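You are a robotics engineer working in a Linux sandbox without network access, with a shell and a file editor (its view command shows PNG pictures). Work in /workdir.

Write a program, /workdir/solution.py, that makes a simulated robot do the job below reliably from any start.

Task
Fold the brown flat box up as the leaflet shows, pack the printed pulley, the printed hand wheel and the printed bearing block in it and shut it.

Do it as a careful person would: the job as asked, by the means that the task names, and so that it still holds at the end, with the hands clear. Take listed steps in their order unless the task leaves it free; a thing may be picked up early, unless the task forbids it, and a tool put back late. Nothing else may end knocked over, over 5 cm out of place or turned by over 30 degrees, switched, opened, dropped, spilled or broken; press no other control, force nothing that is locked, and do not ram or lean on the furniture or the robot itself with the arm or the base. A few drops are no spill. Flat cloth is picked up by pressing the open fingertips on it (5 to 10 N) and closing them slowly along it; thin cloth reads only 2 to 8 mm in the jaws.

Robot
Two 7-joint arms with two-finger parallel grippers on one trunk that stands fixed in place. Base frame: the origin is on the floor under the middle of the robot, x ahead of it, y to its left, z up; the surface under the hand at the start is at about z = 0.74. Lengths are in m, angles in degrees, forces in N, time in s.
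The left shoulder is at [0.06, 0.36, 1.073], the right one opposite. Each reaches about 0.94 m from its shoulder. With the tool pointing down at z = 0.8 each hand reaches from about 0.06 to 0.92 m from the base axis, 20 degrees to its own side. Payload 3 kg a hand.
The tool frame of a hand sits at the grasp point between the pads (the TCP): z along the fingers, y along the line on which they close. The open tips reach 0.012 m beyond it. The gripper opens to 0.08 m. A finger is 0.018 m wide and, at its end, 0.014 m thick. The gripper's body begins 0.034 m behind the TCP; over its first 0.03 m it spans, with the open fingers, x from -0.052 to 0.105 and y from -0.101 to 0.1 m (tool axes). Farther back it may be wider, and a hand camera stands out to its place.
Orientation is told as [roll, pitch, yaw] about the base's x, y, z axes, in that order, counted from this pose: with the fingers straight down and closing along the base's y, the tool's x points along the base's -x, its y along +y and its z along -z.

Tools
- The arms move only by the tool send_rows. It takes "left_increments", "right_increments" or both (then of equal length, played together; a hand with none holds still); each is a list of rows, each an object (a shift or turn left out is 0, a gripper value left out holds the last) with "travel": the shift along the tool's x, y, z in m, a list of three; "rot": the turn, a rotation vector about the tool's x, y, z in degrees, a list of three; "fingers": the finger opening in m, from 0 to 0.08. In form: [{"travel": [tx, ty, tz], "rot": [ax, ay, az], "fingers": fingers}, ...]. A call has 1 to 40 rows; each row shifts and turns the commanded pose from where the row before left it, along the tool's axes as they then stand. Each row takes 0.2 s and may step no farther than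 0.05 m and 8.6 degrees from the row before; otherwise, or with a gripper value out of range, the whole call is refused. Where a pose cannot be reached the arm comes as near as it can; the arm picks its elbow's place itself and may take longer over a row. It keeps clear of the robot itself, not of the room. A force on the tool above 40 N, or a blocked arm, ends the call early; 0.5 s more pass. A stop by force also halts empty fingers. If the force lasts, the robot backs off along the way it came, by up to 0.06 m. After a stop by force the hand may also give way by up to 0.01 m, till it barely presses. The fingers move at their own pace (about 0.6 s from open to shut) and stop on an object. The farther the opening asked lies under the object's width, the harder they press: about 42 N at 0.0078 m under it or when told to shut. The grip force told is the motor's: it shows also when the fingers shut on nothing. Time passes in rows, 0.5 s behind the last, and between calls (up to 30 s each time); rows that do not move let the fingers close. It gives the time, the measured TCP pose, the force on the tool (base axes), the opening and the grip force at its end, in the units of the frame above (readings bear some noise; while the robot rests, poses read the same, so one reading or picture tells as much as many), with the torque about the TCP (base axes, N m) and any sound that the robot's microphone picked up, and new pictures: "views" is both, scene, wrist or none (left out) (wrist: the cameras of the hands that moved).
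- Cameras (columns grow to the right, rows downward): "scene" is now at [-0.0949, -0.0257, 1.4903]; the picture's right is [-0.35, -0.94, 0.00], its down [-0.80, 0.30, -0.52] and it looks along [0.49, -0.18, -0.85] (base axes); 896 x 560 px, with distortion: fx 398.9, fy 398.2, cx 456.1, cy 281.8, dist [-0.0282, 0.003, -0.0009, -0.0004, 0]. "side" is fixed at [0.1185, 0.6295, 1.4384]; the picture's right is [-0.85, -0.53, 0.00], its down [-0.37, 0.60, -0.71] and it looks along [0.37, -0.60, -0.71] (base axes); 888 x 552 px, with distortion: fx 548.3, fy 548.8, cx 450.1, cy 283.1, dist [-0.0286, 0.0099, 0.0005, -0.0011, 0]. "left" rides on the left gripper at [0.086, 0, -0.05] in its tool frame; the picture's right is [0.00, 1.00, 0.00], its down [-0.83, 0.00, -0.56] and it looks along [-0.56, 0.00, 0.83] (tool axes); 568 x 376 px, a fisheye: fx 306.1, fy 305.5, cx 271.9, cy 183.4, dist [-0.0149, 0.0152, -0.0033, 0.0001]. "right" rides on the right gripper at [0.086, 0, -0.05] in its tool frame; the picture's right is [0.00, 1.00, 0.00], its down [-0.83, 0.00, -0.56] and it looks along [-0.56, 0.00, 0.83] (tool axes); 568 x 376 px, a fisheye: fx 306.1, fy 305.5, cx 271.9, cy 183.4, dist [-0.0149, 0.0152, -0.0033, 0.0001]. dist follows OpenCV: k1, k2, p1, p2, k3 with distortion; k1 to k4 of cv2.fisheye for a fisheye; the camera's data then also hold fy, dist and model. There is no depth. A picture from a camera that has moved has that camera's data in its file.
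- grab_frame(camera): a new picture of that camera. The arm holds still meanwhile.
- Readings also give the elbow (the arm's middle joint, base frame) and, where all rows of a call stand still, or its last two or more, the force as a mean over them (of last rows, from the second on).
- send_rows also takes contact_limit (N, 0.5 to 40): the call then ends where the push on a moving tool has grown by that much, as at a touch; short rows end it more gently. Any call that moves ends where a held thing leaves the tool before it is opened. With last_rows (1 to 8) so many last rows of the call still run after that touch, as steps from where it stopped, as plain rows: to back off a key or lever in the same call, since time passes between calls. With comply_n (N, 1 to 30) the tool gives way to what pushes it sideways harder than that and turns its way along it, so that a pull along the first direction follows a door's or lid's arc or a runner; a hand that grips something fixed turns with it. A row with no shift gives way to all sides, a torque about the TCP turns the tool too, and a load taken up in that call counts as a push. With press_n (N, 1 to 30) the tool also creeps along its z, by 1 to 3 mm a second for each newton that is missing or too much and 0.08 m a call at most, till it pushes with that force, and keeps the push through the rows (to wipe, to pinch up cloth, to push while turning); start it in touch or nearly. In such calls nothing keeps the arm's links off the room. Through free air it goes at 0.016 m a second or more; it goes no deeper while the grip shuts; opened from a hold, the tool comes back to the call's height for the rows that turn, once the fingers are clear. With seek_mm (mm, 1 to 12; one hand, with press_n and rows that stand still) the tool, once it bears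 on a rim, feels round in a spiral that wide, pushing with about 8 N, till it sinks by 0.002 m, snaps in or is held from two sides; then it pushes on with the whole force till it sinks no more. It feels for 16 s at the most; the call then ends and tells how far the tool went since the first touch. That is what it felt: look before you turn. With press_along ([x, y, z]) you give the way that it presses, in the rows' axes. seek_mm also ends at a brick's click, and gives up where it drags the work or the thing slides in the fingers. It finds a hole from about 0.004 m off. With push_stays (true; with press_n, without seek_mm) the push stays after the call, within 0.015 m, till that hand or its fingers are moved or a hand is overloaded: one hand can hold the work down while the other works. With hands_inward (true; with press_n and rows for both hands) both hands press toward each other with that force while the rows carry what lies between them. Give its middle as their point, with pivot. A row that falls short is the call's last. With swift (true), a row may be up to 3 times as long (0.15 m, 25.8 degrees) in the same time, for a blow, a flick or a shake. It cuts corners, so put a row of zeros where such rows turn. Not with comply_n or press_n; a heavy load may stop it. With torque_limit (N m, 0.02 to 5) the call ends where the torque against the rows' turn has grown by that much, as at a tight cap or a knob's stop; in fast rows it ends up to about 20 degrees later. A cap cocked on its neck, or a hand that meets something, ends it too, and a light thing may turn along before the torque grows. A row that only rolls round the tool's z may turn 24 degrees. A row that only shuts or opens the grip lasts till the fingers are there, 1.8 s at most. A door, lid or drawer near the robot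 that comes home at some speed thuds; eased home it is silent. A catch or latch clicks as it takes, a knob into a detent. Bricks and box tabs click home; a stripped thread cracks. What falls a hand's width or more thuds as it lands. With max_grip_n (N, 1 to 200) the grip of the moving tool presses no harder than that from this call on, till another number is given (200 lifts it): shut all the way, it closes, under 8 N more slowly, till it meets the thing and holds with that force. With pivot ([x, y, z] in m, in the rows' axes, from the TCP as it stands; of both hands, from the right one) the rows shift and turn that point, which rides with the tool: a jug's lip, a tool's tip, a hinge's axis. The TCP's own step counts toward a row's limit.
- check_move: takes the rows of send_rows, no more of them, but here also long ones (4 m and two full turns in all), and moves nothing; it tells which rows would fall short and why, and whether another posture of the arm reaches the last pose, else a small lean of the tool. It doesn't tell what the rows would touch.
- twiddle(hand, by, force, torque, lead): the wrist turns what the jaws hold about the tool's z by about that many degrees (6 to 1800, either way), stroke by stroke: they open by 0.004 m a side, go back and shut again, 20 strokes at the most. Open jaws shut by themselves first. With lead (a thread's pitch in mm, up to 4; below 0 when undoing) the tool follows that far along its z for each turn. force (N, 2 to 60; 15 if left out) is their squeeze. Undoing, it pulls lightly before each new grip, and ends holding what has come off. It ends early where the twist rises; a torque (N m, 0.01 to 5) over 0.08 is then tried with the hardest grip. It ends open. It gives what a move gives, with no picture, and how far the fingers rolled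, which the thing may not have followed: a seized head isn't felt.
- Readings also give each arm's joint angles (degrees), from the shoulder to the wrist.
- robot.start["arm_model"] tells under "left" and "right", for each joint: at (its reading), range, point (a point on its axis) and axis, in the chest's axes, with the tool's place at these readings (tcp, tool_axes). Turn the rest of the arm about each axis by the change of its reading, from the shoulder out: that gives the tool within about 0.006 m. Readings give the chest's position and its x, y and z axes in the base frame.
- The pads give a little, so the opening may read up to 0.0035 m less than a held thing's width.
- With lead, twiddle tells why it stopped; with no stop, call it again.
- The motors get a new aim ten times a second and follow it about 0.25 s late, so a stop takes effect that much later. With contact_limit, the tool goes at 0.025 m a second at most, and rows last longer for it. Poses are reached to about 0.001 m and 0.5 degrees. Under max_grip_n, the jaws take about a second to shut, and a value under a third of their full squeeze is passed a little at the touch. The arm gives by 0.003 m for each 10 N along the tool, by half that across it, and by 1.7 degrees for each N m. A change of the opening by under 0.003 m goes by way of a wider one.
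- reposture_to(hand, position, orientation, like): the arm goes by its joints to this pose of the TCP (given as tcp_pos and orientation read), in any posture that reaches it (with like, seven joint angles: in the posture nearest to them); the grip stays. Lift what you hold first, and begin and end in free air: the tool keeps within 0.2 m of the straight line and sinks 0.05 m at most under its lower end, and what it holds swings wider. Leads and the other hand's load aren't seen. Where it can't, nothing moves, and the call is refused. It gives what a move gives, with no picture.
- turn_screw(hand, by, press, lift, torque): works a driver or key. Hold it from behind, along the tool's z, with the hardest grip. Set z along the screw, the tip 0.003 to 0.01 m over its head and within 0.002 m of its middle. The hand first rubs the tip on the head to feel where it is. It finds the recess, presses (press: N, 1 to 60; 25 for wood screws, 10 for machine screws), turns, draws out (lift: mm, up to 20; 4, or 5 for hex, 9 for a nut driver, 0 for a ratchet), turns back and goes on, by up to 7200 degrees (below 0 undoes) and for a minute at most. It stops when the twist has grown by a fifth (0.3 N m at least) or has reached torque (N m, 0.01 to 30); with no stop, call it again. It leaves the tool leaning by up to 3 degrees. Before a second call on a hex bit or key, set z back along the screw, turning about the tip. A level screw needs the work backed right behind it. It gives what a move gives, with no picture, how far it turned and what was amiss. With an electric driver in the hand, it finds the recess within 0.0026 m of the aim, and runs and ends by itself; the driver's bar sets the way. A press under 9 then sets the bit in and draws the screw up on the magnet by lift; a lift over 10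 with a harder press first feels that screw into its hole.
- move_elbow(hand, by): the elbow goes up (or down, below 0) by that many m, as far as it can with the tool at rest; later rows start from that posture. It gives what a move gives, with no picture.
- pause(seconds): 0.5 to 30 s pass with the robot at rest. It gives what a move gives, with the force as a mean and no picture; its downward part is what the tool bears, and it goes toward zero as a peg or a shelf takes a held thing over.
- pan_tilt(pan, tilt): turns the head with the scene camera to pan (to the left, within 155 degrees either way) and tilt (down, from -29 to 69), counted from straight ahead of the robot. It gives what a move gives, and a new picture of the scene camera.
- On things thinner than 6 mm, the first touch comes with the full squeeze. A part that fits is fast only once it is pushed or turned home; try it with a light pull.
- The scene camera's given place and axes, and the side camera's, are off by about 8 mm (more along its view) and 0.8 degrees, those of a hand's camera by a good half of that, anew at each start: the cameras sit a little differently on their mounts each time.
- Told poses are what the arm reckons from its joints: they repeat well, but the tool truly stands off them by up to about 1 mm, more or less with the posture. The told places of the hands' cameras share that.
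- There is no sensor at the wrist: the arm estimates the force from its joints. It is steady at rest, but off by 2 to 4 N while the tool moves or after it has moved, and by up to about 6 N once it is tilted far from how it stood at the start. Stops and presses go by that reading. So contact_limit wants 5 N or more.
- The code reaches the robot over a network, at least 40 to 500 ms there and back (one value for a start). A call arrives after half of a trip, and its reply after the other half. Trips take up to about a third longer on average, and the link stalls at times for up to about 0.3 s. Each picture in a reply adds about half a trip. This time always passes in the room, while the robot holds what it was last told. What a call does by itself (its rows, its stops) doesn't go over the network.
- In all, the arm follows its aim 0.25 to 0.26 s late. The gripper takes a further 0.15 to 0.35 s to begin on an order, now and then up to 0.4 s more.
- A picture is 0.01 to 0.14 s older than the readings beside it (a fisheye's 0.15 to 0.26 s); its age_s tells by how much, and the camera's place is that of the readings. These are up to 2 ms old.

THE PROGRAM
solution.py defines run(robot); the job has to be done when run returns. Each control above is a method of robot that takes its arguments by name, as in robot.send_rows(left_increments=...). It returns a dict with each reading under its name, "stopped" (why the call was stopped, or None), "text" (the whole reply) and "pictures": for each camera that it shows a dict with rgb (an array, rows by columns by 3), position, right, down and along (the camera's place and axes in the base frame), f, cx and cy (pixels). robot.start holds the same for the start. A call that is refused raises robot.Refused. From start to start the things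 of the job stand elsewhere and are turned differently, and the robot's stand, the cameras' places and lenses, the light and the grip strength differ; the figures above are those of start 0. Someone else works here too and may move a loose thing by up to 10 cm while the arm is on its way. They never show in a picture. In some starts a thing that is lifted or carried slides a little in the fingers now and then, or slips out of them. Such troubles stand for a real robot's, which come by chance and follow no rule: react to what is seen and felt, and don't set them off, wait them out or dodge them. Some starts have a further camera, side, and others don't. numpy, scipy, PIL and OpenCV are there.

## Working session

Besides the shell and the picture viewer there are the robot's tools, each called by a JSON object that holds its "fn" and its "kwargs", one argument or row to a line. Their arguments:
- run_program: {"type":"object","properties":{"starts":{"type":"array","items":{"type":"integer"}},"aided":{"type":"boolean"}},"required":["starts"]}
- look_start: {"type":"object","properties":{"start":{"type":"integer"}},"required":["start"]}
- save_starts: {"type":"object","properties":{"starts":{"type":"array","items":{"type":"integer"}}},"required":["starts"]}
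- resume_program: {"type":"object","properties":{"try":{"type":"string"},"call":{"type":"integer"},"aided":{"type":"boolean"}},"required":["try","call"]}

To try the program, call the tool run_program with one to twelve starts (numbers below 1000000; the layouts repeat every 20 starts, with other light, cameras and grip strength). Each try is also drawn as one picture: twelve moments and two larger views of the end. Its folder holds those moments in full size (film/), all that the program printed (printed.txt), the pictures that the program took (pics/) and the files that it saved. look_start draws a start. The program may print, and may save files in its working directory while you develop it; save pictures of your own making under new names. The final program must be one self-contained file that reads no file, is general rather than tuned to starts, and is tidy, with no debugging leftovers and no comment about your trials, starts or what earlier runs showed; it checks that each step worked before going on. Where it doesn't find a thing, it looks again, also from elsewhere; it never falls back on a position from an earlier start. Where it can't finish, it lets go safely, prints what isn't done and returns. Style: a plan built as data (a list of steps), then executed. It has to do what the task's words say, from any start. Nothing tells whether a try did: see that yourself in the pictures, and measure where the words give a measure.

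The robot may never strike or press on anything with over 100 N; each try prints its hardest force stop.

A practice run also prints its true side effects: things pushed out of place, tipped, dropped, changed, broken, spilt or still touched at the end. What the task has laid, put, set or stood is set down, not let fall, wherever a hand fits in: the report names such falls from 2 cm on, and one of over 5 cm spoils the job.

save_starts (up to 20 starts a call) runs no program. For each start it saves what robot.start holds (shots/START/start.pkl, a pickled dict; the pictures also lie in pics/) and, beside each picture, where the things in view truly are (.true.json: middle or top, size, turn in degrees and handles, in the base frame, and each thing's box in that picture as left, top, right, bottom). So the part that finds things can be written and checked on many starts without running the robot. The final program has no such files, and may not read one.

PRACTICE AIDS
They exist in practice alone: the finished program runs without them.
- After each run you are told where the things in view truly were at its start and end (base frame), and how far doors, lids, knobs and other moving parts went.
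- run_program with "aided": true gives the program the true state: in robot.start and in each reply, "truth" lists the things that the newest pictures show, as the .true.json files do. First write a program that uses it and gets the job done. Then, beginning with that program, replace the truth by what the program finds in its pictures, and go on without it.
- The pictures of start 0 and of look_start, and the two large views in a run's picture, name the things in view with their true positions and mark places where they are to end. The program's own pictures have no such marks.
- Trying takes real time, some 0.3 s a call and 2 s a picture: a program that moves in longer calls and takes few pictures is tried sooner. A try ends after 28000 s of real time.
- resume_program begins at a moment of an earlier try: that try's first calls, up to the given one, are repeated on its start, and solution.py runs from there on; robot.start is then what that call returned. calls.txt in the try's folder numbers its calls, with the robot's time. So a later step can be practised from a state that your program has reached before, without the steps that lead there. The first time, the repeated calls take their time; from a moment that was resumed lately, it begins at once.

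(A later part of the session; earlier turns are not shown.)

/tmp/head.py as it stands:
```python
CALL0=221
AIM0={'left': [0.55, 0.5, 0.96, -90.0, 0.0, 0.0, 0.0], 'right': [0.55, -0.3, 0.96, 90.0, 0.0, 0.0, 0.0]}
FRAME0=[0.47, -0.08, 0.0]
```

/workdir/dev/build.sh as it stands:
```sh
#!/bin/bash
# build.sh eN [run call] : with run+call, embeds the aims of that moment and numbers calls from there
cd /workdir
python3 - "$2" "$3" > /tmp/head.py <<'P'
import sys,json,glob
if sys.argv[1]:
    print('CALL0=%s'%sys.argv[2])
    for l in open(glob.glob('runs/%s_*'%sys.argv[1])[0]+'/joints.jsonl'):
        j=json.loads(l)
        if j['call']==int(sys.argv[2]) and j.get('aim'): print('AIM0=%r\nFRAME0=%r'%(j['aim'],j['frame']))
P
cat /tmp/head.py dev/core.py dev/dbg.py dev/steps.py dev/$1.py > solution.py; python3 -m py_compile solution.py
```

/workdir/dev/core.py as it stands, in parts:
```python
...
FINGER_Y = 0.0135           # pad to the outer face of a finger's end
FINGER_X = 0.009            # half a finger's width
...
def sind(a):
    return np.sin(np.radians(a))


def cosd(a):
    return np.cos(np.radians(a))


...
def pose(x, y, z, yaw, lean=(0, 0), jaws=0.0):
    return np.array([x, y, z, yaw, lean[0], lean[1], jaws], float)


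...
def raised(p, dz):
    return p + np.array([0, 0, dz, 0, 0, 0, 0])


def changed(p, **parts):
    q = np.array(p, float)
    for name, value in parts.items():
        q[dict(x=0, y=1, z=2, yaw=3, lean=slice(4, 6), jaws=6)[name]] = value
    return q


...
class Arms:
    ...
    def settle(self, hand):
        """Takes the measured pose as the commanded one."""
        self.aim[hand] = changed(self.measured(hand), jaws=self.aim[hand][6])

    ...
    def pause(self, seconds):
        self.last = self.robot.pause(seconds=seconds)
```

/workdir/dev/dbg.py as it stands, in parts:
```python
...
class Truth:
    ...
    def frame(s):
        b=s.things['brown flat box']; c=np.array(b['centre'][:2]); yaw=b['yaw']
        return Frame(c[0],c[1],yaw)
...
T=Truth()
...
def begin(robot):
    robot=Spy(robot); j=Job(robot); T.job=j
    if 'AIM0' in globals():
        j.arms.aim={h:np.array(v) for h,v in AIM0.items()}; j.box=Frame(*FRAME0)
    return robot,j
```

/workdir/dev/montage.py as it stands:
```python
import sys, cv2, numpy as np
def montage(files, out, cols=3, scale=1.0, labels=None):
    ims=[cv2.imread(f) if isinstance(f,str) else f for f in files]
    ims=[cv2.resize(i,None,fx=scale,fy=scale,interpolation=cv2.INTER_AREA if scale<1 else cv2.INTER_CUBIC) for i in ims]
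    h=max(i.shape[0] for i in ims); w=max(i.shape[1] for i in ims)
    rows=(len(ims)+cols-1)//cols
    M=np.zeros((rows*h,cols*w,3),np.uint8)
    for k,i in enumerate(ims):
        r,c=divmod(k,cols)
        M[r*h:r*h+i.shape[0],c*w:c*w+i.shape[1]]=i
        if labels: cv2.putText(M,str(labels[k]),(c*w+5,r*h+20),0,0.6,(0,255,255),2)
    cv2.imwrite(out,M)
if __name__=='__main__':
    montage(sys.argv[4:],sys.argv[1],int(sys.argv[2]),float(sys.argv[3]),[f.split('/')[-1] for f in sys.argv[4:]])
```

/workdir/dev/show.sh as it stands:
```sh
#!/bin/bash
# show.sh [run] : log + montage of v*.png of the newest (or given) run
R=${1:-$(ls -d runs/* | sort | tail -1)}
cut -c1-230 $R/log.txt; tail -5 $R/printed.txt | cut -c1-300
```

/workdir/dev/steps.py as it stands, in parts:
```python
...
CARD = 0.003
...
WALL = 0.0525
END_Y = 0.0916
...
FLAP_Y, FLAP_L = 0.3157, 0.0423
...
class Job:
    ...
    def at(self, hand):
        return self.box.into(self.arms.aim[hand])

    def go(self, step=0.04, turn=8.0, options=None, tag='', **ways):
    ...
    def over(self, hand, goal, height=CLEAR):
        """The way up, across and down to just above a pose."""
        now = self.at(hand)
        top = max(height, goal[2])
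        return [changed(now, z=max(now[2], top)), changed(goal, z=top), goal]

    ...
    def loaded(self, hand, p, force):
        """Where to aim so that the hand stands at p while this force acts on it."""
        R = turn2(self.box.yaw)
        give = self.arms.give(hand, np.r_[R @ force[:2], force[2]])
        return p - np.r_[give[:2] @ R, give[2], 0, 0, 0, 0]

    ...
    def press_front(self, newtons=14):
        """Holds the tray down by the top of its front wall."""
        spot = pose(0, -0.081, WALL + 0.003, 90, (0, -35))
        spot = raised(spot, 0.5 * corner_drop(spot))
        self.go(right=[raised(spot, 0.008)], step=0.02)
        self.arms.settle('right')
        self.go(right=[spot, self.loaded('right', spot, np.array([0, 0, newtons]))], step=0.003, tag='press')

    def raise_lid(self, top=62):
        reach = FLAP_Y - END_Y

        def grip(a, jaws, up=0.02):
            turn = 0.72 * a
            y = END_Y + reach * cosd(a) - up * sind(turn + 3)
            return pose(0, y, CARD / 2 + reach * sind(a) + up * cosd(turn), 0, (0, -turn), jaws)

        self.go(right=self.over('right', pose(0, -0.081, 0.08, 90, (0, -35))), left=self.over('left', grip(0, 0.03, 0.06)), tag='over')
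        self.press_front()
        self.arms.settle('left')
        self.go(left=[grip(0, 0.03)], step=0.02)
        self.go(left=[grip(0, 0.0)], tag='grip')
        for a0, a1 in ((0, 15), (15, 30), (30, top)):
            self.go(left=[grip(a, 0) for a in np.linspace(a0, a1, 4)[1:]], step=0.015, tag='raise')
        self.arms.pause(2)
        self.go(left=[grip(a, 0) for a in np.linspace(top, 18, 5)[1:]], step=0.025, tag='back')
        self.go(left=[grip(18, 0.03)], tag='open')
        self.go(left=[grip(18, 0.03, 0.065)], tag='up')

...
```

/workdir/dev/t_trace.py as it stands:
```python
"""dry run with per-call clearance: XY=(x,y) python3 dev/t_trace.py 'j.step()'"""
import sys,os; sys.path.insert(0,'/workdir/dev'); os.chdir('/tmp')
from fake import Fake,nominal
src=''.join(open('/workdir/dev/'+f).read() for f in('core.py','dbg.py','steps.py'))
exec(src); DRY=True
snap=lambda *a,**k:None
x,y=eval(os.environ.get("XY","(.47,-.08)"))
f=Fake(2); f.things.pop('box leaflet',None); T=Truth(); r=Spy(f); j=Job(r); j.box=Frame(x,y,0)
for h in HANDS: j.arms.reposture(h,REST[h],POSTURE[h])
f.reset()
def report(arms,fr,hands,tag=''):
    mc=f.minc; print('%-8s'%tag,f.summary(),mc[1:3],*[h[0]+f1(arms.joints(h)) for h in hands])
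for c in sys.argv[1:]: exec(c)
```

{"fn": "resume_program", "kwargs": {
  "try": "032_start2",
  "call": 221,
  "aided": true
}}

```text
start 2: the program ran to its end; ended at 541 s after 91 calls; force stops 0; side effects: none; picture: runs/041_start2/film.png
truly, at the start (base frame, m): brown flat box middle [0.466, 0.125, 0.741], turned 25.0 degrees; printed pulley middle [0.415, -0.152, 0.75], turned 15.0 degrees; brown flat box inside top [0.465, 0.127, 0.743], turned 25.0 degrees; printed hand wheel middle [0.559, -0.13, 0.75], turned 149.0 degrees; printed bearing block middle [0.698, -0.115, 0.75], turned -3.0 degrees; brown flat box right side middle [0.568, 0.172, 0.741], turned to -0.0 degrees (shut 90.0, open 0.0); brown flat box right back ear middle [0.519, 0.278, 0.741], turned to 0.0 degrees (shut 90.0, open 0.0); brown flat box back wall middle [0.417, 0.232, 0.741], turned to -0.0 degrees (shut 90.0, open 0.0); brown flat box right front ear middle [0.616, 0.065, 0.741], turned to -0.0 degrees (shut 90.0, open 0.0); brown flat box front wall middle [0.514, 0.018, 0.741], turned to -0.0 degrees (shut 90.0, open 0.0); cloth tray middle [0.6, -0.36, 0.76], turned -90.0 degrees; brown flat box right lid wing middle [0.462, 0.379, 0.741], turned to 0.0 degrees (shut 90.0, open 0.0); brown flat box wall top middle [0.526, -0.008, 0.741], turned to -0.0 degrees (shut 90.0, open 0.0); brown flat box left side middle [0.364, 0.078, 0.741], turned to 0.0 degrees (shut 90.0, open 0.0); brown flat box lid middle [0.37, 0.334, 0.741], turned to -0.0 degrees (shut 90.0, open 0.0); brown flat box left back ear middle [0.315, 0.185, 0.741], turned to 0.0 degrees (shut 90.0, open 0.0)
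truly, at the end (base frame, m): brown flat box middle [0.499, -0.081, 0.741], turned 7.0 degrees; printed pulley middle [0.456, -0.06, 0.753], turned 20.0 degrees; brown flat box inside top [0.499, -0.079, 0.743], turned 7.0 degrees; printed hand wheel middle [0.537, -0.05, 0.753], turned 154.0 degrees; printed bearing block middle [0.503, -0.107, 0.753], turned 6.0 degrees; brown flat box wall top middle [0.51, -0.169, 0.793], turned to 86.8 degrees (shut 90.0, open 0.0); cloth tray middle [0.6, -0.36, 0.76], turned -90.0 degrees; brown flat box front wall middle [0.51, -0.172, 0.767], turned to 89.4 degrees (shut 90.0, open 0.0); brown flat box inner wall middle [0.509, -0.165, 0.768], turned to 92.4 degrees (shut 90.0, open 0.0); brown flat box right side middle [0.585, -0.07, 0.767], turned to 89.0 degrees (shut 90.0, open 0.0); brown flat box left side middle [0.412, -0.092, 0.767], turned to 89.0 degrees (shut 90.0, open 0.0); brown flat box lid flap middle [0.459, 0.242, 0.76], turned to 64.1 degrees (shut 90.0, open 0.0); brown flat box right back ear middle [0.546, 0.016, 0.767], turned to 86.4 degrees (shut 90.0, open 0.0); brown flat box left back ear middle [0.43, 0.001, 0.767], turned to 87.3 degrees (shut 90.0, open 0.0); brown flat box right lid wing middle [0.552, 0.16, 0.761], turned to 87.7 degrees (shut 90.0, open 0.0); box leaflet middle [0.841, 0.249, 0.873], turned -107.0 degrees
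truly, parts that move: brown flat box right side turns from 90 (shut) to 0 (open) degrees: -0 at the start, -0 to 89.1 on the way, 89 at the end; brown flat box right back ear turns from 90 (shut) to 0 (open) degrees: 0 at the start, 0 to 86.5 on the way, 86.4 at the end; brown flat box back wall turns from 90 (shut) to 0 (open) degrees: -0 at the start, -0.1 to -0 on the way, -0.1 at the end; brown flat box right front ear turns from 90 (shut) to 0 (open) degrees: -0 at the start, -0 to -0 on the way, -0 at the end; brown flat box front wall turns from 90 (shut) to 0 (open) degrees: -0 at the start, -0 to 89.4 on the way, 89.4 at the end; brown flat box right lid wing turns from 90 (shut) to 0 (open) degrees: 0 at the start, 0 to 149.4 on the way, 87.7 at the end; brown flat box wall top turns from 90 (shut) to 0 (open) degrees: -0 at the start, -0 to 86.8 on the way, 86.8 at the end; brown flat box left side turns from 90 (shut) to 0 (open) degrees: 0 at the start, 0 to 89.1 on the way, 89 at the end
```

```bash
cd /workdir; dev/show.sh | grep -v " rim \| feel \| low "; tail -4 $(ls -d runs/* | tail -1)/calls.txt
```

```text
c223 t393 over R[-18.5 206.3 29.5] e[-0.5 1.3 -0.5] F[-0 -2 1] L[144.7 329.7 99.5] e[0.2 -0.3 -0.5] F[1 -1 -0]  | Lbe=87 Lfe=90 Ls=89 Rbe=86 Rs=89 box=[0 0 1] y0 t0 fw=89 in=92 top=87
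c225 t395 pin R[-18.5 204.7 5.5] e[0.2 2.2 7.5] F[-0 -2 15]  | 
c226 t396 pin R[-18.6 204.6 5.5] e[-0.4 3.1 10.6] F[-1 -1 19]  | 
c227 t397 pin R[-18.5 204.7 5.4] e[-1.0 3.5 12.7] F[-4 -4 26]  | 
c237 t410 lift L[128.6 277.1 25.4] e[3.5 0.9 1.4] F[8 2 -2]  | Rw=33 box=[1 1 1] y1 t0
c238 t411 off L[147.6 275.9 25.2] e[1.1 -0.1 1.2] F[0 -1 1]  | Rw=11
c245 t422 sweep L[63.7 276.1 21.1] e[2.0 -0.2 1.6] F[3 -3 4]  | Rw=149 box=[6 2 0] y2 t0
c247 t431 back L[147.8 277.0 39.4] e[1.3 1.0 0.4] F[-0 -0 -0]  | Rw=88 box=[6 2 1] y2 t0
c248 t435 rest L[81.2 580.0 220.2] e[1.2 1.0 0.2] F[1 -0 -0] R[80.7 -221.2 221.0] e[0.7 -0.2 1.0] F[-1 -0 1]  | box=[6 0 0] y2 t0
c252 t441 over L[12.5 284.5 30.1] e[-1.5 -0.5 0.1] F[-0 -2 2] R[-143.2 181.2 99.4] e[1.3 1.2 -0.6] F[-1 -1 -0]  | box=[0 0 0] y0 t0
c254 t443 pin L[14.7 285.3 6.2] e[5.7 -1.2 8.8] F[6 -6 21]  | box=[0 0 1] y0 t0
c255 t444 pin L[14.6 285.3 6.1] e[6.6 0.2 10.7] F[6 -1 26]  | 
c264 t457 lift R[-130.3 209.0 24.1] e[-3.3 -3.0 -2.7] F[-9 -5 1]  | Lw=34 box=[3 -0 1] y1 t0
c265 t458 off R[-145.2 210.4 23.3] e[1.3 -0.6 -0.7] F[1 -1 -1]  | Lw=11
c271 t466 sweep R[-110.7 211.3 33.2] e[-1.8 -0.1 2.6] F[-6 -3 7]  | Lw=68 box=[3 -0 0] y1 t0
c273 t470 back R[-145.9 211.0 36.2] e[0.6 0.0 1.2] F[1 0 -1]  | Lw=36 box=[3 -0 1] y1 t0
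c276 t473 pin L[30.5 301.7 6.1] e[5.1 -1.6 9.1] F[4 -4 22]  | box=[2 -0 1] y1 t0
c277 t474 pin L[30.5 301.8 6.0] e[5.4 -0.6 11.1] F[2 -2 28]  | 
c279 t479 sweep R[-65.7 213.8 21.4] e[-1.5 0.4 2.2] F[-2 -1 3]  | Lw=145 box=[23 -2 1] y5 t0 flap=2
c281 t489 back R[-146.2 214.6 41.5] e[0.3 0.6 1.5] F[-1 -3 1]  | Lw=85
c282 t493 rest L[95.5 575.1 220.3] e[1.4 -0.9 0.3] F[1 -1 -0] R[65.6 -223.6 221.7] e[-0.6 -0.2 1.7] F[-0 -2 -1]  | box=[23 -2 0] y5 t0
c285 t498 over R[23.7 208.0 30.0] e[-1.3 1.0 0.0] F[-1 -1 0] L[-28.0 378.4 61.6] e[0.0 -1.1 1.6] F[-0 2 2]  | box=[0 0 0] y0 t0
c287 t500 pin R[25.4 206.2 3.5] e[2.8 0.3 7.9] F[0 -4 14]  | box=[0 0 1] y0 t0
c288 t501 pin R[25.4 206.2 3.4] e[3.8 0.8 11.1] F[1 -4 19]  | 
c289 t502 pin R[25.3 206.2 3.4] e[4.2 0.8 13.3] F[1 -5 23]  | 
c297 t513 lift L[-28.8 362.1 25.7] e[-1.7 2.7 -0.1] F[-2 9 3]  | box=[-0 -1 1] y0 t0 flap=36
c298 t514 off L[-28.8 379.8 23.1] e[-0.8 0.3 -0.6] F[-0 -1 0]  | flap=13
c305 t526 sweep L[0.6 311.2 34.5] e[0.8 0.7 0.8] F[1 2 1]  | flap=110
c307 t535 back L[0.1 374.9 36.7] e[0.1 -0.1 -0.3] F[2 -1 0]  | flap=64
c308 t538 rest L[122.2 569.2 219.7] e[0.9 -0.2 -0.3] F[1 -0 -0] R[23.7 -226.1 219.2] e[-0.1 -1.5 -0.8] F[2 -2 0]  | box=[-0 -1 0] y0 t0
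c312 t541   | 
309 539.9 s reposture_to
310 541.2 s reposture_to
311 541.3 s grab_frame
312 541.4 s grab_frame
```

```bash
cd /workdir; python3 - <<'P'
s=open('dev/steps.py').read()
s=s[:s.index("    def raise_lid(self")]+'''    def raise_lid(self, flap=64, top=72):
        reach = FLAP_Y - END_Y

        def grip(a, jaws, up=0.022):
            lean = 90 - flap - 0.72 * a
            return pose(0, END_Y + reach * cosd(a) + up * sind(lean), CARD / 2 + reach * sind(a) + up * cosd(lean), 0, (0, lean), jaws)

        self.go(right=self.over('right', pose(0, -0.081, 0.08, 90, (0, -35))), left=self.over('left', grip(0, 0.036, 0.065)), tag='over')
        self.press_front()
        self.arms.settle('left')
        self.go(left=[grip(0, 0.036)], step=0.02)
        self.go(left=[grip(0, 0.0)], tag='grip')
        self.go(left=[grip(a, 0) for a in np.linspace(0, top, 13)[1:]], step=0.015, tag='raise')
        self.arms.pause(3)
        self.go(left=[grip(a, 0) for a in np.linspace(top, 26, 5)[1:]], step=0.025, tag='back')
        self.go(left=[grip(26, 0.036)], tag='open')
        self.go(left=[grip(26, 0.036, 0.065)], tag='up')

    def lean_lid(self):
        reach = FLAP_Y - END_Y

        def pusher(y, z, lean, jaws):
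            """The hand with the lower outer edge of its foremost finger at y, z."""
            span = FINGER_Y + jaws / 2
            return pose(0, y + span * cosd(lean), z - span * sind(lean), 0, (0, lean), jaws)

        behind = pusher(END_Y + reach + 0.01, 0.06, 32, 0)
        self.go(left=[changed(behind, z=self.at('left')[2]), behind], tag='behind')
        way = [pusher(END_Y + reach * cosd(a), reach * sind(a) - np.interp(a, [50, 90], [0.008, 0.03]), np.interp(a, [40, 90], [32, 42]), 0.08 * (a > 65))
               for a in (18, 24, 30, 36, 43, 50, 60)]
        self.go(left=way, step=0.012, tag='bw')
        way = [pusher(END_Y + reach * cosd(60), reach * sind(60) - 0.0135, 36, j) for j in np.arange(0.01, 0.081, 0.01)]
        way += [pusher(END_Y + reach * cosd(a), reach * sind(a) - np.interp(a, [50, 90], [0.008, 0.03]), np.interp(a, [40, 90], [32, 42]), 0.08) for a in (70, 80, 90)]
        self.go(left=way, step=0.012, tag='bw')
        for a, s in ((80, 0.13), (70, 0.115), (60, 0.10), (50, 0.09), (45, 0.085)):
            self.go(left=[pusher(END_Y - s * cosd(a) + CARD / 2 * sind(a), WALL + s * sind(a) + CARD / 2 * cosd(a), 44, 0.08)], step=0.008, tag='lid%d' % a)
        self.go(left=[self.astride(40)], step=0.005, tag='astride')

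    def astride(self, a, low=0.040):
        """The open hand with one finger behind the back wall and the other on the lid, which stands open by this angle."""
        back = np.array([END_Y + CARD / 2, low])
        hinge = np.array([END_Y + CARD / 2 * sind(a), WALL + CARD / 2 * cosd(a)])
        along = np.array([-cosd(a), sind(a)])
        ahead = (back - hinge) @ along
        front = hinge + along * (ahead + np.sqrt(0.08 ** 2 - (back - hinge) @ (back - hinge) + ahead ** 2))
        lean = np.degrees(np.arctan2(front[1] - back[1], back[0] - front[0]))
        return pose(0, *(back + front) / 2, 0, (0, lean), 0.08)

    def tuck_flap(self):
        def tucker(y, z=0.065):
            return pose(0, y - FINGER_X * cosd(18), z - FINGER_X * sind(18), 90, (0, -18))

        now = self.at('right')
        self.go(right=[raised(now, 0.012), changed(now, y=-0.15, z=0.07), tucker(-0.135)], step=0.02, tag='leave')
        self.arms.settle('right')
        for a in (30, 24, 19):
            self.go(left=[self.loaded('left', self.astride(a), np.array([0, 0.5, 3]))], step=0.004, turn=2, tag='lid%d' % a)
        snap(self.robot, 'right')
        for y in (-0.1, -0.09, -0.078):
            self.go(right=[tucker(y)], step=0.004, tag='tuck')
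        for a in (16, 12):
            self.go(left=[self.loaded('left', self.astride(a), np.array([0, 0.5, 6]))], step=0.002, turn=1, tag='lid%d' % a)
        self.go(right=[tucker(-0.12)], step=0.01, tag='out')
        snap(self.robot, 'right')
        for a in (8, 4, 0, -2):
            self.go(left=[self.loaded('left', self.astride(a), np.array([0, 0.5, 6]))], step=0.002, turn=1, tag='lid%d' % a)
'''
open('dev/steps.py','w').write(s)
P
cat > dev/e8.py <<'P'

def run(robot):
    robot,j=begin(robot); snap(robot,'scene'); j.box=T.frame()
    j.raise_lid(); j.lean_lid(); snap(robot,'scene'); j.tuck_flap()
    j.arms.pause(6); snap(robot,'right')
    j.go(left=[raised(j.at('left'),0.012)],step=0.002,tag='ease')
    j.go(left=[raised(j.at('left'),0.1)],step=0.01,tag='off'); snap(robot,'right','scene'); j.arms.pause(10); report(j.arms,j.box,[])
P
XY="(.499,-.081)" python3 dev/t_trace.py "j.raise_lid()" "j.lean_lid()" "j.tuck_flap()" | cut -c1-130
```

```text
over     c355 a355 f350 s 0 j28 w 27 (np.int64(40), np.int64(29)) r[10 16 8 140 71 33 -136] l[-5 16 13 143 55 27 -43]
press    c365 a368 f356 s 0 j35 w 31 (np.int64(40), np.int64(129)) r[10 21 9 139 75 31 -141]
grip     c343 a365 f346 s 0 j31 w 22 (np.int64(40), np.int64(129)) l[-4 24 16 141 60 22 -47]
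raise    c 84 a 84 f 56 s 0 j28 w 22 (np.int64(43), np.int64(29)) l[32 12 9 115 -22 72 51]
back     c109 a109 f 83 s 0 j28 w 27 (np.int64(43), np.int64(29)) l[16 6 2 146 15 27 4]
open     c279 a279 f260 s 0 j28 w 27 (np.int64(43), np.int64(29)) l[16 6 2 146 15 27 4]
up       c278 a278 f261 s 0 j28 w 30 (np.int64(41), np.int64(29)) l[16 -0 1 146 13 33 6]
behind   c294 a294 f284 s 0 j27 w 33 (np.int64(39), np.int64(29)) l[10 18 -3 141 67 36 -54]
bw       c231 a231 f235 s 0 j30 w 35 (np.int64(39), np.int64(29)) l[19 3 2 142 62 39 -31]
bw       c160 a160 f164 s 0 j31 w 36 (np.int64(39), np.int64(29)) l[22 10 7 136 75 36 -36]
lid80    c145 a145 f148 s 0 j39 w 36 (np.int64(39), np.int64(29)) l[23 14 8 134 80 36 -40]
lid70    c135 a135 f135 s 0 j41 w 34 (np.int64(39), np.int64(29)) l[24 18 9 131 83 34 -42]
lid60    c134 a134 f131 s 0 j43 w 32 (np.int64(39), np.int64(29)) l[25 22 10 129 86 32 -45]
lid50    c126 a134 f128 s 0 j45 w 31 (np.int64(125), np.int64(69)) l[25 25 10 127 88 31 -47]
lid45    c123 a137 f128 s 0 j47 w 31 (np.int64(125), np.int64(69)) l[25 26 10 126 89 31 -48]
astride  c119 a141 f131 s 0 j48 w 32 (np.int64(125), np.int64(125)) l[24 28 11 126 93 33 -53]
leave    c115 a145 f139 s 0 j31 w 23 (np.int64(125), np.int64(125)) r[16 16 1 143 49 23 -119]
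lid30    c135 a135 f124 s 0 j49 w 26 (np.int64(42), np.int64(29)) l[29 28 10 125 84 26 -41]
lid24    c126 a126 f112 s 0 j50 w 22 (np.int64(44), np.int64(29)) l[32 28 8 124 75 22 -32]
lid19    c121 a121 f103 s 0 j50 w 20 (np.int64(44), np.int64(29)) l[36 29 5 124 67 20 -23]
tuck     c 97 a100 f 77 s 0 j31 w 21 (np.int64(39), np.int64(69)) r[18 17 3 142 49 21 -115]
tuck     c 87 a 95 f 69 s 0 j32 w 21 (np.int64(39), np.int64(69)) r[19 17 3 142 49 21 -114]
tuck     c 76 a 89 f 61 s 0 j33 w 21 (np.int64(39), np.int64(69)) r[20 18 4 141 49 21 -113]
lid16    c 69 a 86 f 57 s 0 j50 w 20 (np.int64(39), np.int64(69)) l[39 29 3 124 62 20 -17]
lid12    c 61 a 83 f 51 s 0 j50 w 20 (np.int64(39), np.int64(69)) l[43 29 -1 124 55 20 -9]
out      c 70 a 91 f 57 s 0 j31 w 21 (np.int64(39), np.int64(69)) r[17 16 2 143 49 22 -118]
lid8     c 96 a108 f 75 s 0 j50 w 20 (np.int64(39), np.int64(69)) l[47 30 -5 123 49 21 -2]
lid4     c 89 a107 f 70 s 0 j51 w 21 (np.int64(39), np.int64(69)) l[52 31 -9 123 42 22 5]
lid0     c 84 a100 f 65 s 0 j52 w 23 (np.int64(39), np.int64(69)) l[56 32 -14 122 37 24 11]
lid-2    c 81 a 92 f 63 s 0 j53 w 25 (np.int64(39), np.int64(69)) l[58 33 -16 121 34 26 14]
```

```bash
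cd /workdir; dev/build.sh e8 041 310
```

```text
(no output)
```

{"fn": "resume_program", "kwargs": {
  "try": "041_start2",
  "call": 310,
  "aided": true
}}

```text
start 2: the program ran to its end; ended at 622 s after 44 calls; force stops 0; side effects: none; picture: runs/042_start2/film.png
truly, at the start (base frame, m): brown flat box middle [0.466, 0.125, 0.741], turned 25.0 degrees; printed pulley middle [0.415, -0.152, 0.75], turned 15.0 degrees; brown flat box inside top [0.465, 0.127, 0.743], turned 25.0 degrees; printed hand wheel middle [0.559, -0.13, 0.75], turned 149.0 degrees; printed bearing block middle [0.698, -0.115, 0.75], turned -3.0 degrees; brown flat box right side middle [0.568, 0.172, 0.741], turned to -0.0 degrees (shut 90.0, open 0.0); brown flat box right back ear middle [0.519, 0.278, 0.741], turned to 0.0 degrees (shut 90.0, open 0.0); brown flat box back wall middle [0.417, 0.232, 0.741], turned to -0.0 degrees (shut 90.0, open 0.0); brown flat box right front ear middle [0.616, 0.065, 0.741], turned to -0.0 degrees (shut 90.0, open 0.0); brown flat box front wall middle [0.514, 0.018, 0.741], turned to -0.0 degrees (shut 90.0, open 0.0); cloth tray middle [0.6, -0.36, 0.76], turned -90.0 degrees; brown flat box right lid wing middle [0.462, 0.379, 0.741], turned to 0.0 degrees (shut 90.0, open 0.0); brown flat box wall top middle [0.526, -0.008, 0.741], turned to -0.0 degrees (shut 90.0, open 0.0); brown flat box left side middle [0.364, 0.078, 0.741], turned to 0.0 degrees (shut 90.0, open 0.0); brown flat box lid middle [0.37, 0.334, 0.741], turned to -0.0 degrees (shut 90.0, open 0.0); brown flat box left back ear middle [0.315, 0.185, 0.741], turned to 0.0 degrees (shut 90.0, open 0.0)
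truly, at the end (base frame, m): brown flat box middle [0.499, -0.091, 0.741], turned 7.0 degrees; printed pulley middle [0.456, -0.069, 0.753], turned 20.0 degrees; brown flat box inside top [0.499, -0.089, 0.743], turned 7.0 degrees; printed hand wheel middle [0.537, -0.059, 0.753], turned 154.0 degrees; printed bearing block middle [0.503, -0.118, 0.753], turned 6.0 degrees; brown flat box wall top middle [0.51, -0.179, 0.793], turned to 87.0 degrees (shut 90.0, open 0.0); brown flat box front wall middle [0.511, -0.182, 0.767], turned to 89.4 degrees (shut 90.0, open 0.0); brown flat box inner wall middle [0.51, -0.175, 0.768], turned to 92.2 degrees (shut 90.0, open 0.0); brown flat box lid flap middle [0.509, -0.172, 0.765], turned to 88.3 degrees (shut 90.0, open 0.0); brown flat box lid middle [0.498, -0.086, 0.789], turned to 91.9 degrees (shut 90.0, open 0.0); brown flat box back wall middle [0.488, 0.0, 0.767], turned to 90.3 degrees (shut 90.0, open 0.0); brown flat box right back ear middle [0.546, 0.003, 0.767], turned to 90.3 degrees (shut 90.0, open 0.0); brown flat box left back ear middle [0.43, -0.011, 0.767], turned to 90.3 degrees (shut 90.0, open 0.0); brown flat box right lid wing middle [0.581, -0.079, 0.769], turned to 88.0 degrees (shut 90.0, open 0.0); brown flat box right side middle [0.585, -0.08, 0.767], turned to 89.5 degrees (shut 90.0, open 0.0); brown flat box left lid wing middle [0.417, -0.099, 0.769], turned to 88.0 degrees (shut 90.0, open 0.0)
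truly, parts that move: brown flat box right side turns from 90 (shut) to 0 (open) degrees: -0 at the start, -0 to 89.5 on the way, 89.5 at the end; brown flat box right back ear turns from 90 (shut) to 0 (open) degrees: 0 at the start, 0 to 90.5 on the way, 90.3 at the end; brown flat box back wall turns from 90 (shut) to 0 (open) degrees: -0 at the start, -0.1 to 90.5 on the way, 90.3 at the end; brown flat box right front ear turns from 90 (shut) to 0 (open) degrees: -0 at the start, -0 to -0 on the way, -0 at the end; brown flat box front wall turns from 90 (shut) to 0 (open) degrees: -0 at the start, -0 to 89.4 on the way, 89.4 at the end; brown flat box right lid wing turns from 90 (shut) to 0 (open) degrees: 0 at the start, 0 to 149.4 on the way, 88 at the end; brown flat box wall top turns from 90 (shut) to 0 (open) degrees: -0 at the start, -0 to 87 on the way, 87 at the end; brown flat box left side turns from 90 (shut) to 0 (open) degrees: 0 at the start, 0 to 89.1 on the way, 89 at the end
```

```bash
cd /workdir; dev/show.sh; R=$(ls -d runs/* | tail -1); python3 dev/montage.py dev/m0.png 3 0.7 $R/v*.png
```

```text
c312 t545 over R[0.1 -81.3 80.1] e[0.1 -0.3 0.1] F[-1 -2 0] L[0.9 343.7 59.7] e[0.9 -0.5 -0.2] F[-0 0 0] w36.1  | Lbe=87 Lfe=90 Ls=89 Lw=85 Rbe=86 Rs=89 Rw=88 box=[0 0 0] y0 t0 flap=64 fw=89 in=92 top=87
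c314 t548 press R[0.0 -81.2 59.3] e[2.3 0.5 6.7] F[0 1 20]  | box=[0 0 1] y0 t0
c316 t550 grip L[0.1 324.8 21.3] e[0.1 -0.6 0.0] F[-0 -2 1] w2.8  | box=[0 0 1] y0 t1
c317 t555 raise L[0.5 151.4 235.1] e[0.5 0.1 0.7] F[1 1 -1] w2.5  | Rbe=87 box=[0 0 2] y0 t1 flap=41 lid=14
c319 t561 back L[0.7 295.5 122.1] e[0.7 -0.3 0.5] F[1 -2 1] w2.5  | box=[-0 -1 1] y0 t1 flap=56 lid=2
c320 t562 open L[0.6 295.4 122.3] e[0.6 -0.4 0.7] F[0 -0 0] w35.7  | box=[-0 -1 0] y0 t0
c321 t563 up L[0.4 301.1 165.1] e[0.4 -0.2 0.9] F[0 -0 0] w35.7  | 
c322 t565 behind L[-0.6 336.7 52.9] e[-0.6 -0.4 0.0] F[1 -1 2]  | flap=59
c323 t569 bw L[0.5 214.0 173.5] e[0.5 -0.6 0.9] F[-1 1 1]  | box=[-0 -1 1] y0 t0 flap=64 lid=9
c324 t574 bw L[0.6 130.9 159.4] e[0.6 -0.4 1.1] F[-2 1 2] w80.0  | bw=82 lid=12
c325 t575 lid80 L[0.7 108.9 144.4] e[0.7 -0.1 0.7] F[-0 -0 2] w80.0  | box=[-0 -1 0] y0 t0 bw=89
c326 t576 lid70 L[0.2 91.6 125.3] e[0.2 -0.6 1.4] F[-0 1 3] w80.0  | Lbe=90 Rbe=90 bw=90 lid=19
c327 t578 lid60 L[0.7 81.7 103.7] e[0.7 0.4 1.0] F[0 2 2] w80.0  | lid=28
c328 t579 lid50 L[0.7 73.3 86.8] e[0.7 -0.1 1.5] F[1 -0 3] w80.0  | lid=38
c329 t580 lid45 L[0.7 70.9 78.0] e[0.7 -0.2 1.5] F[-0 -1 3] w80.0  | lid=43
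c330 t581 astride L[1.0 65.9 70.5] e[1.0 -0.0 1.1] F[-1 1 4] w80.0  | Lw=86 lid=48
c332 t583 leave R[0.1 -143.4 62.0] e[0.1 0.1 -0.2] F[0 -1 -1]  | box=[-0 -2 0] y0 t0 lid=47
c333 t585 lid30 L[0.5 61.7 65.4] e[0.8 -0.2 1.7] F[0 1 4] w80.0  | Lw=87 box=[-2 -5 0] y0 t0 lid=57
c334 t586 lid24 L[0.2 59.1 61.8] e[0.5 -0.6 1.2] F[-0 1 3] w80.0  | box=[-1 -6 0] y0 t0 lid=64
c335 t587 lid19 L[0.2 57.3 59.0] e[0.5 -0.7 1.1] F[-0 0 3] w80.0  | box=[-2 -7 0] y0 t0 lid=68
c337 t589 tuck R[-0.1 -108.9 62.2] e[-0.1 -0.4 -0.0] F[0 -2 -1]  | flap=68 lid=68
c338 t590 tuck R[-0.2 -99.7 61.8] e[-0.2 -1.1 -0.4] F[0 -4 -3]  | box=[-1 -8 0] y0 t0 flap=82 lid=66
c339 t592 tuck R[-0.1 -87.1 61.9] e[-0.1 -0.5 -0.3] F[0 -3 -4]  | flap=102
c340 t593 lid16 L[1.4 56.8 61.0] e[2.1 -0.8 6.1] F[-0 3 10] w80.0  | box=[-0 -9 0] y0 t0 flap=108 lid=67
c341 t594 lid12 L[1.2 56.2 54.7] e[1.9 -0.3 2.2] F[1 3 4] w79.8  | bw=89 flap=117 lid=77
c342 t596 out R[0.4 -128.5 62.6] e[0.4 0.0 0.4] F[-3 -2 1]  | box=[-1 -9 0] y0 t0 flap=95 lid=78
c344 t597 lid8 L[0.1 54.8 51.1] e[0.7 -0.8 1.1] F[2 2 4] w79.8  | lid=82
c345 t598 lid4 L[0.2 54.4 48.8] e[0.9 -0.4 1.4] F[0 1 2] w80.0  | Lw=88 box=[-1 -10 0] y0 t0 flap=92 lid=87
c346 t600 lid0 L[0.1 53.9 46.4] e[0.8 -0.4 1.7] F[1 1 5] w80.0  | flap=90 lid=91
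c347 t601 lid-2 L[-0.1 53.2 45.4] e[0.6 -0.8 2.1] F[2 1 4] w79.8  | bw=90 flap=88 lid=92
c350 t609 ease L[-0.5 53.0 55.6] e[0.1 -1.0 0.3] F[0 -2 -0] w80.0  | 
c351 t612 off L[0.1 53.9 155.9] e[0.7 -0.2 0.6] F[-0 -0 -1] w80.0  | 
c354 t622   | 
```

View /workdir/dev/m0.png

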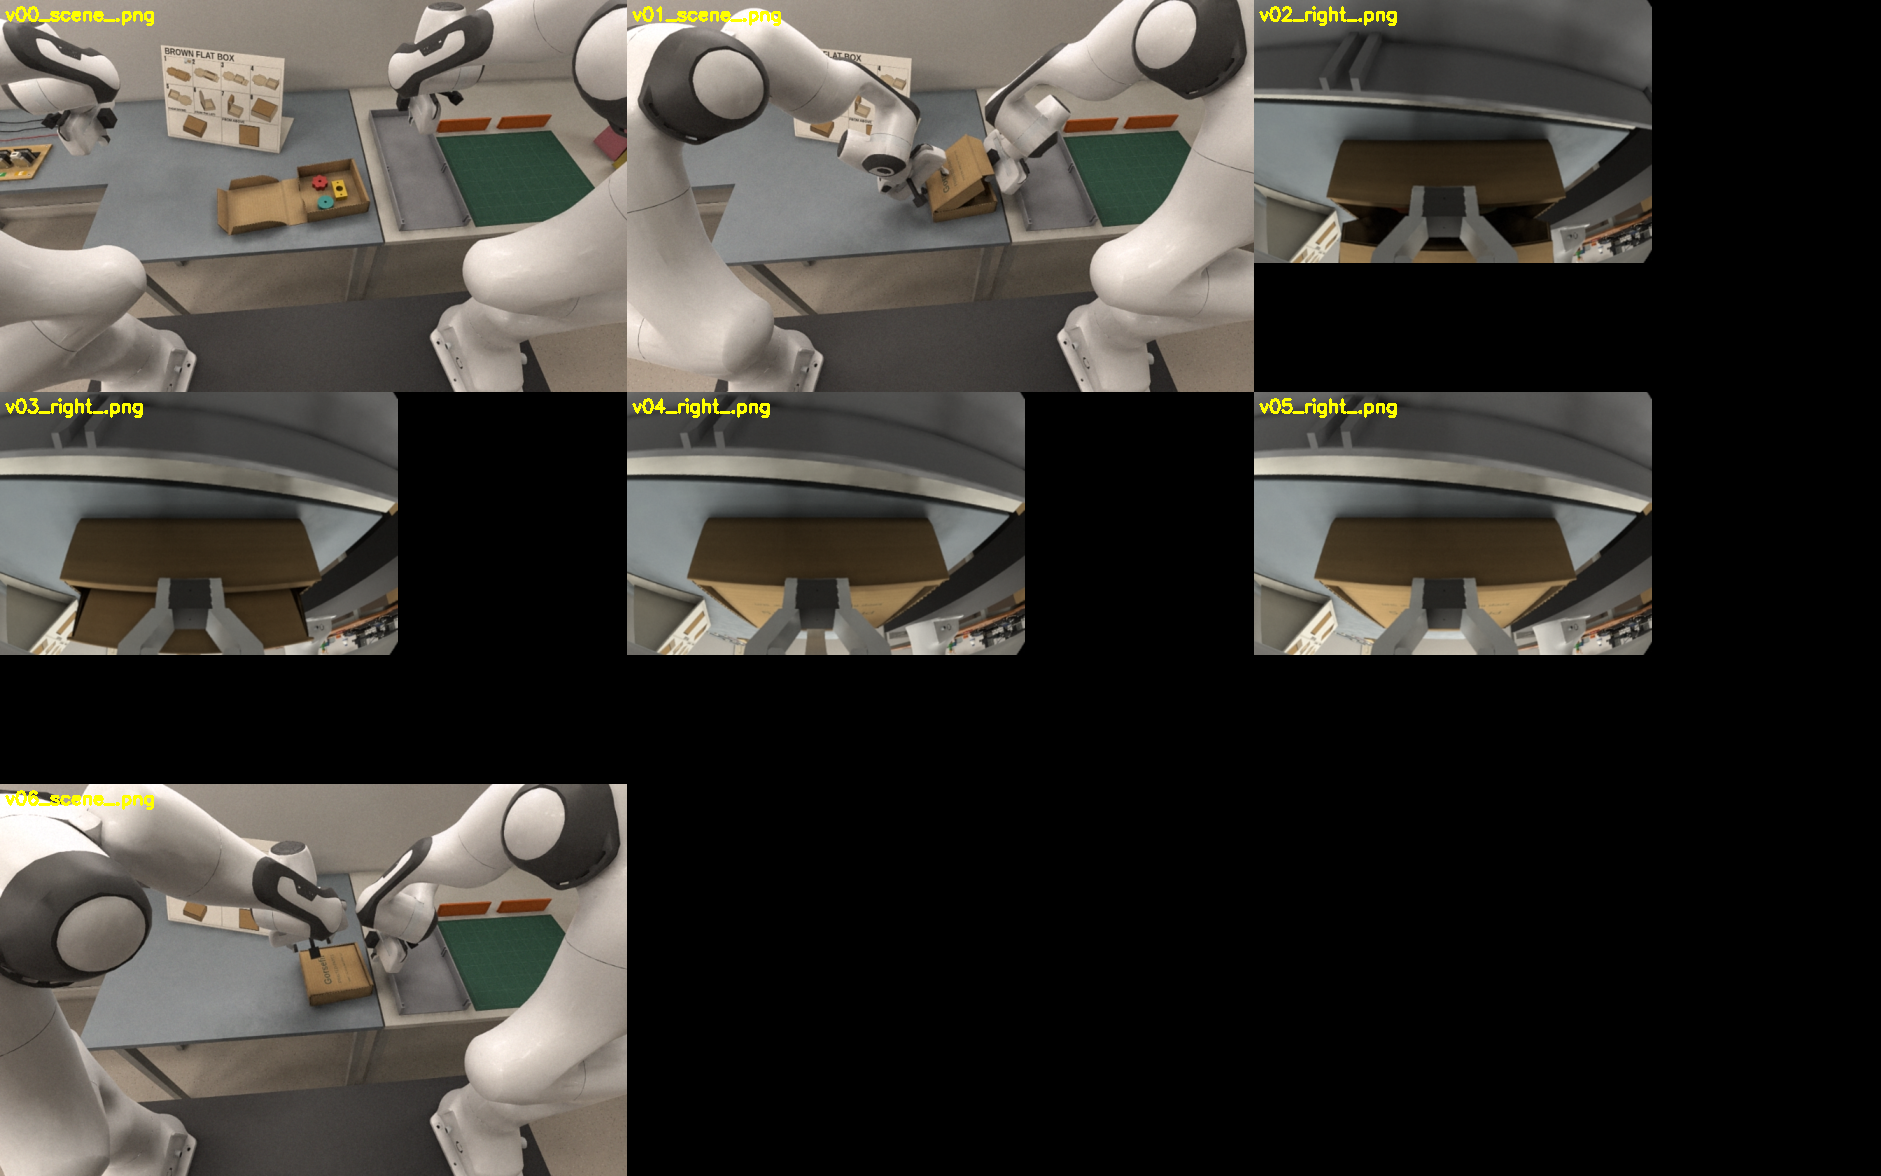

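```bash
cd /workdir
cp dev/steps.py dev/steps_v2.py; ls runs; cat dev/e2.py dev/e3.py dev/e4.py dev/e5.py; sed -n 1,62p dev/kin.py
```

```text
002_start0
003_start0
004_start0
005_start0
006_start0
007_start0
008_start0
009_start0
010_start0
011_start10
012_start2
013_start2
014_start2
015_start2
016_start2
017_start2
018_start2
019_start2
020_start2
021_start2
022_start2
023_start2
024_start2
025_start2
026_start2
027_start2
028_start2
029_start2
030_start2
031_start2
032_start2
033_start2
034_start2
035_start2
036_start2
037_start2
038_start2
039_start2
040_start2
041_start2
042_start2

def run(robot):
    robot=Spy(robot); j=Job(robot); j.box=T.frame()
    j.go(left=[j.rest_pose('left')],right=[j.rest_pose('right')])
    snap(robot,'scene')
    j.box=T.frame()
    j.fold_side(-1,'right')
    snap(robot,'scene'); j.box=T.frame()
    j.shift_box(Frame(.46,.13,0),'left',T.ang['Ls'])
    j.go(left=[j.rest_pose('left')],right=[j.rest_pose('right')])
    snap(robot,'scene'); j.box=T.frame()
    j.fold_side(1,'left')
    snap(robot,'scene')

def run(robot):
    robot=Spy(robot); j=Job(robot); snap(robot,'scene'); j.box=T.frame()
    j.fold_ears('right')
    snap(robot,'scene')
    j.fold_ears('left')
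    snap(robot,'scene','side')

def run(robot):
    robot,j=begin(robot); snap(robot,'scene'); j.box=T.frame()
    j.peek('right',0,-0.06,0.2); j.rest('left','right')
    j.fold_front()
    j.peek('right',0,-0.06,0.15)
    j.rest('right')
    snap(robot,'side','scene')

def run(robot):
    robot,j=begin(robot); snap(robot,'right'); j.box=T.frame()
    def P(z): return pose(0,-0.088,z,90,(0,0),0)
    def A(): log('    ',T.ang['fw'],T.ang['top'],T.ang['in'])
    j.go(right=[P(0.1),P(0.06)],step=0.02,tag='down'); A()
    for z in (0.053,0.050,0.047,0.045):
        j.go(right=[P(z)],step=0.002,tag='press'); A()
    j.arms.pause(2); A()
    j.go(right=[P(0.06),P(0.1)],step=0.01,tag='up'); A()
    j.peek('right',0,0.04,0.08)
    j.rest('right')
import numpy as np, pickle, cv2
from scipy.spatial.transform import Rotation as Rot
S0=pickle.load(open('/workdir/shots/0/start.pkl','rb')); AM=S0['arm_model']; CH=np.array([0,0,1.073])
def rod(a,t):
    K=np.array([[0,-a[2],a[1]],[a[2],0,-a[0]],[-a[1],a[0],0]]); return np.eye(3)+np.sin(t)*K+(1-np.cos(t))*K@K
class Arm:
    def __init__(s,h):
        m=AM[h]; s.h=h; s.at=np.array(m['at']); s.P=np.array(m['point'])+CH; s.A=np.array(m['axis']); s.A/=np.linalg.norm(s.A,axis=1)[:,None]
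        s.tcp=np.array(m['tcp'])+CH; s.R=np.array(m['tool_axes']).T; s.rng=np.array(m['range'])
        u,_,v=np.linalg.svd(s.R); s.R=u@v
    def fk(s,q):
        R=np.eye(3); t=np.zeros(3); P=[];A=[]
        for i in range(7):
            P.append(R@s.P[i]+t); A.append(R@s.A[i])
            Q=rod(s.A[i],np.radians(q[i]-s.at[i])); t=t+R@(s.P[i]-Q@s.P[i]); R=R@Q
        return R@s.tcp+t,R@s.R,np.array(P),np.array(A)
    def ik(s,q,p,R,it=30):
        q=np.array(q,float)
        for _ in range(it):
            pc,Rc,P,A=s.fk(q); e=np.r_[p-pc,Rot.from_matrix(R@Rc.T).as_rotvec()*0.3]
            if np.linalg.norm(e)<2e-4: break
            J=np.r_[np.cross(A,pc-P).T,A.T*0.3]
            n=np.linalg.norm(e); e=e*min(1,0.04/n)
            q=np.clip(q+np.degrees(J.T@np.linalg.solve(J@J.T+1e-4*np.eye(6),e)),s.rng[:,0],s.rng[:,1])
        pc,Rc,P,A=s.fk(q)
        return q,np.linalg.norm(p-pc),np.degrees(np.linalg.norm(Rot.from_matrix(R@Rc.T).as_rotvec()))
    def spheres(s,q,f=0.0):
        p,R,P,A=s.fk(q); W=P[4]; out=[]
        def cap(a,b,r,n=None):
            n=n or max(2,int(np.linalg.norm(b-a)/(0.6*r))+1)
            for t in np.linspace(0,1,n): out.append(np.r_[a+(b-a)*t,r])
        a5=A[4]*np.sign(A[4]@(W-P[3])); side=A[5]
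        cap(P[1],P[2],0.062); cap(P[3]-A[3]*0.06,P[3]+A[3]*0.06,0.065)
        cap(W-a5*0.36,W-a5*0.22,0.06); cap(W-a5*0.22+side*0.02,W-a5*0.12+side*0.08,0.045); cap(W-a5*0.12+side*0.08,W+side*0.08,0.042)
        cap(W-side*0.005,W+side*0.075,0.05); cap(W,p-R[:,2]*0.207,0.045)
        cap(p-R[:,2]*0.135,p-R[:,2]*0.255,0.046)
        H=hand_spheres(f); H=np.c_[H[:,:3]@R.T+p,H[:,3]]
        return np.r_[np.array(out),H]
def hand_spheres(f):
    out=[]
    for y in np.linspace(-0.085,0.085,12):
        for z in (-0.049,-0.065,-0.08):
            for x in (-0.01,0.01): out.append([x*(1 if abs(y)>0.06 else 1.6),y,z,0.015])
    for y in np.linspace(-0.06,0.06,5): out.append([0,y,-0.098,0.027])
    for y in (0.05,0.068): out.append([0,y,-0.127,0.026])
    out.append([0.086,0,-0.05,0.019])
    for t in np.linspace(0,1,6): out.append([0.086-0.056*t,0,-0.056-0.04*t,0.008])
    for sg in (-1,1):
        for z,y,r in ((0.005,0.007,0.008),(-0.006,0.009,0.009),(-0.017,0.015,0.009),(-0.028,0.018,0.009)): out.append([0,sg*(f/2+y),z,r])
    return np.array(out)
def clearance(a,b):
    d=np.linalg.norm(a[:,None,:3]-b[None,:,:3],axis=2)-a[:,None,3]-b[None,:,3]
    i,j=np.unravel_index(d.argmin(),d.shape); return d[i,j],i,j
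ARM={h:Arm(h) for h in('left','right')}
def overlay(pic,qs,fs):
    from cam import project
    im=pic['rgb'][...,::-1].copy()
    for h in qs:
        S=ARM[h].spheres(qs[h],fs[h]); uv=project(pic,S[:,:3]); z=(S[:,:3]-pic['position'])@pic['along']
        for (u,v),r,zz in zip(uv,S[:,3],z):
            if zz>0.15 and abs(u)<2000 and abs(v)<2000: cv2.circle(im,(int(u),int(v)),int(r*pic['f']/zz),(0,0,255) if h=='left' else (0,160,0),1)
    return im
```

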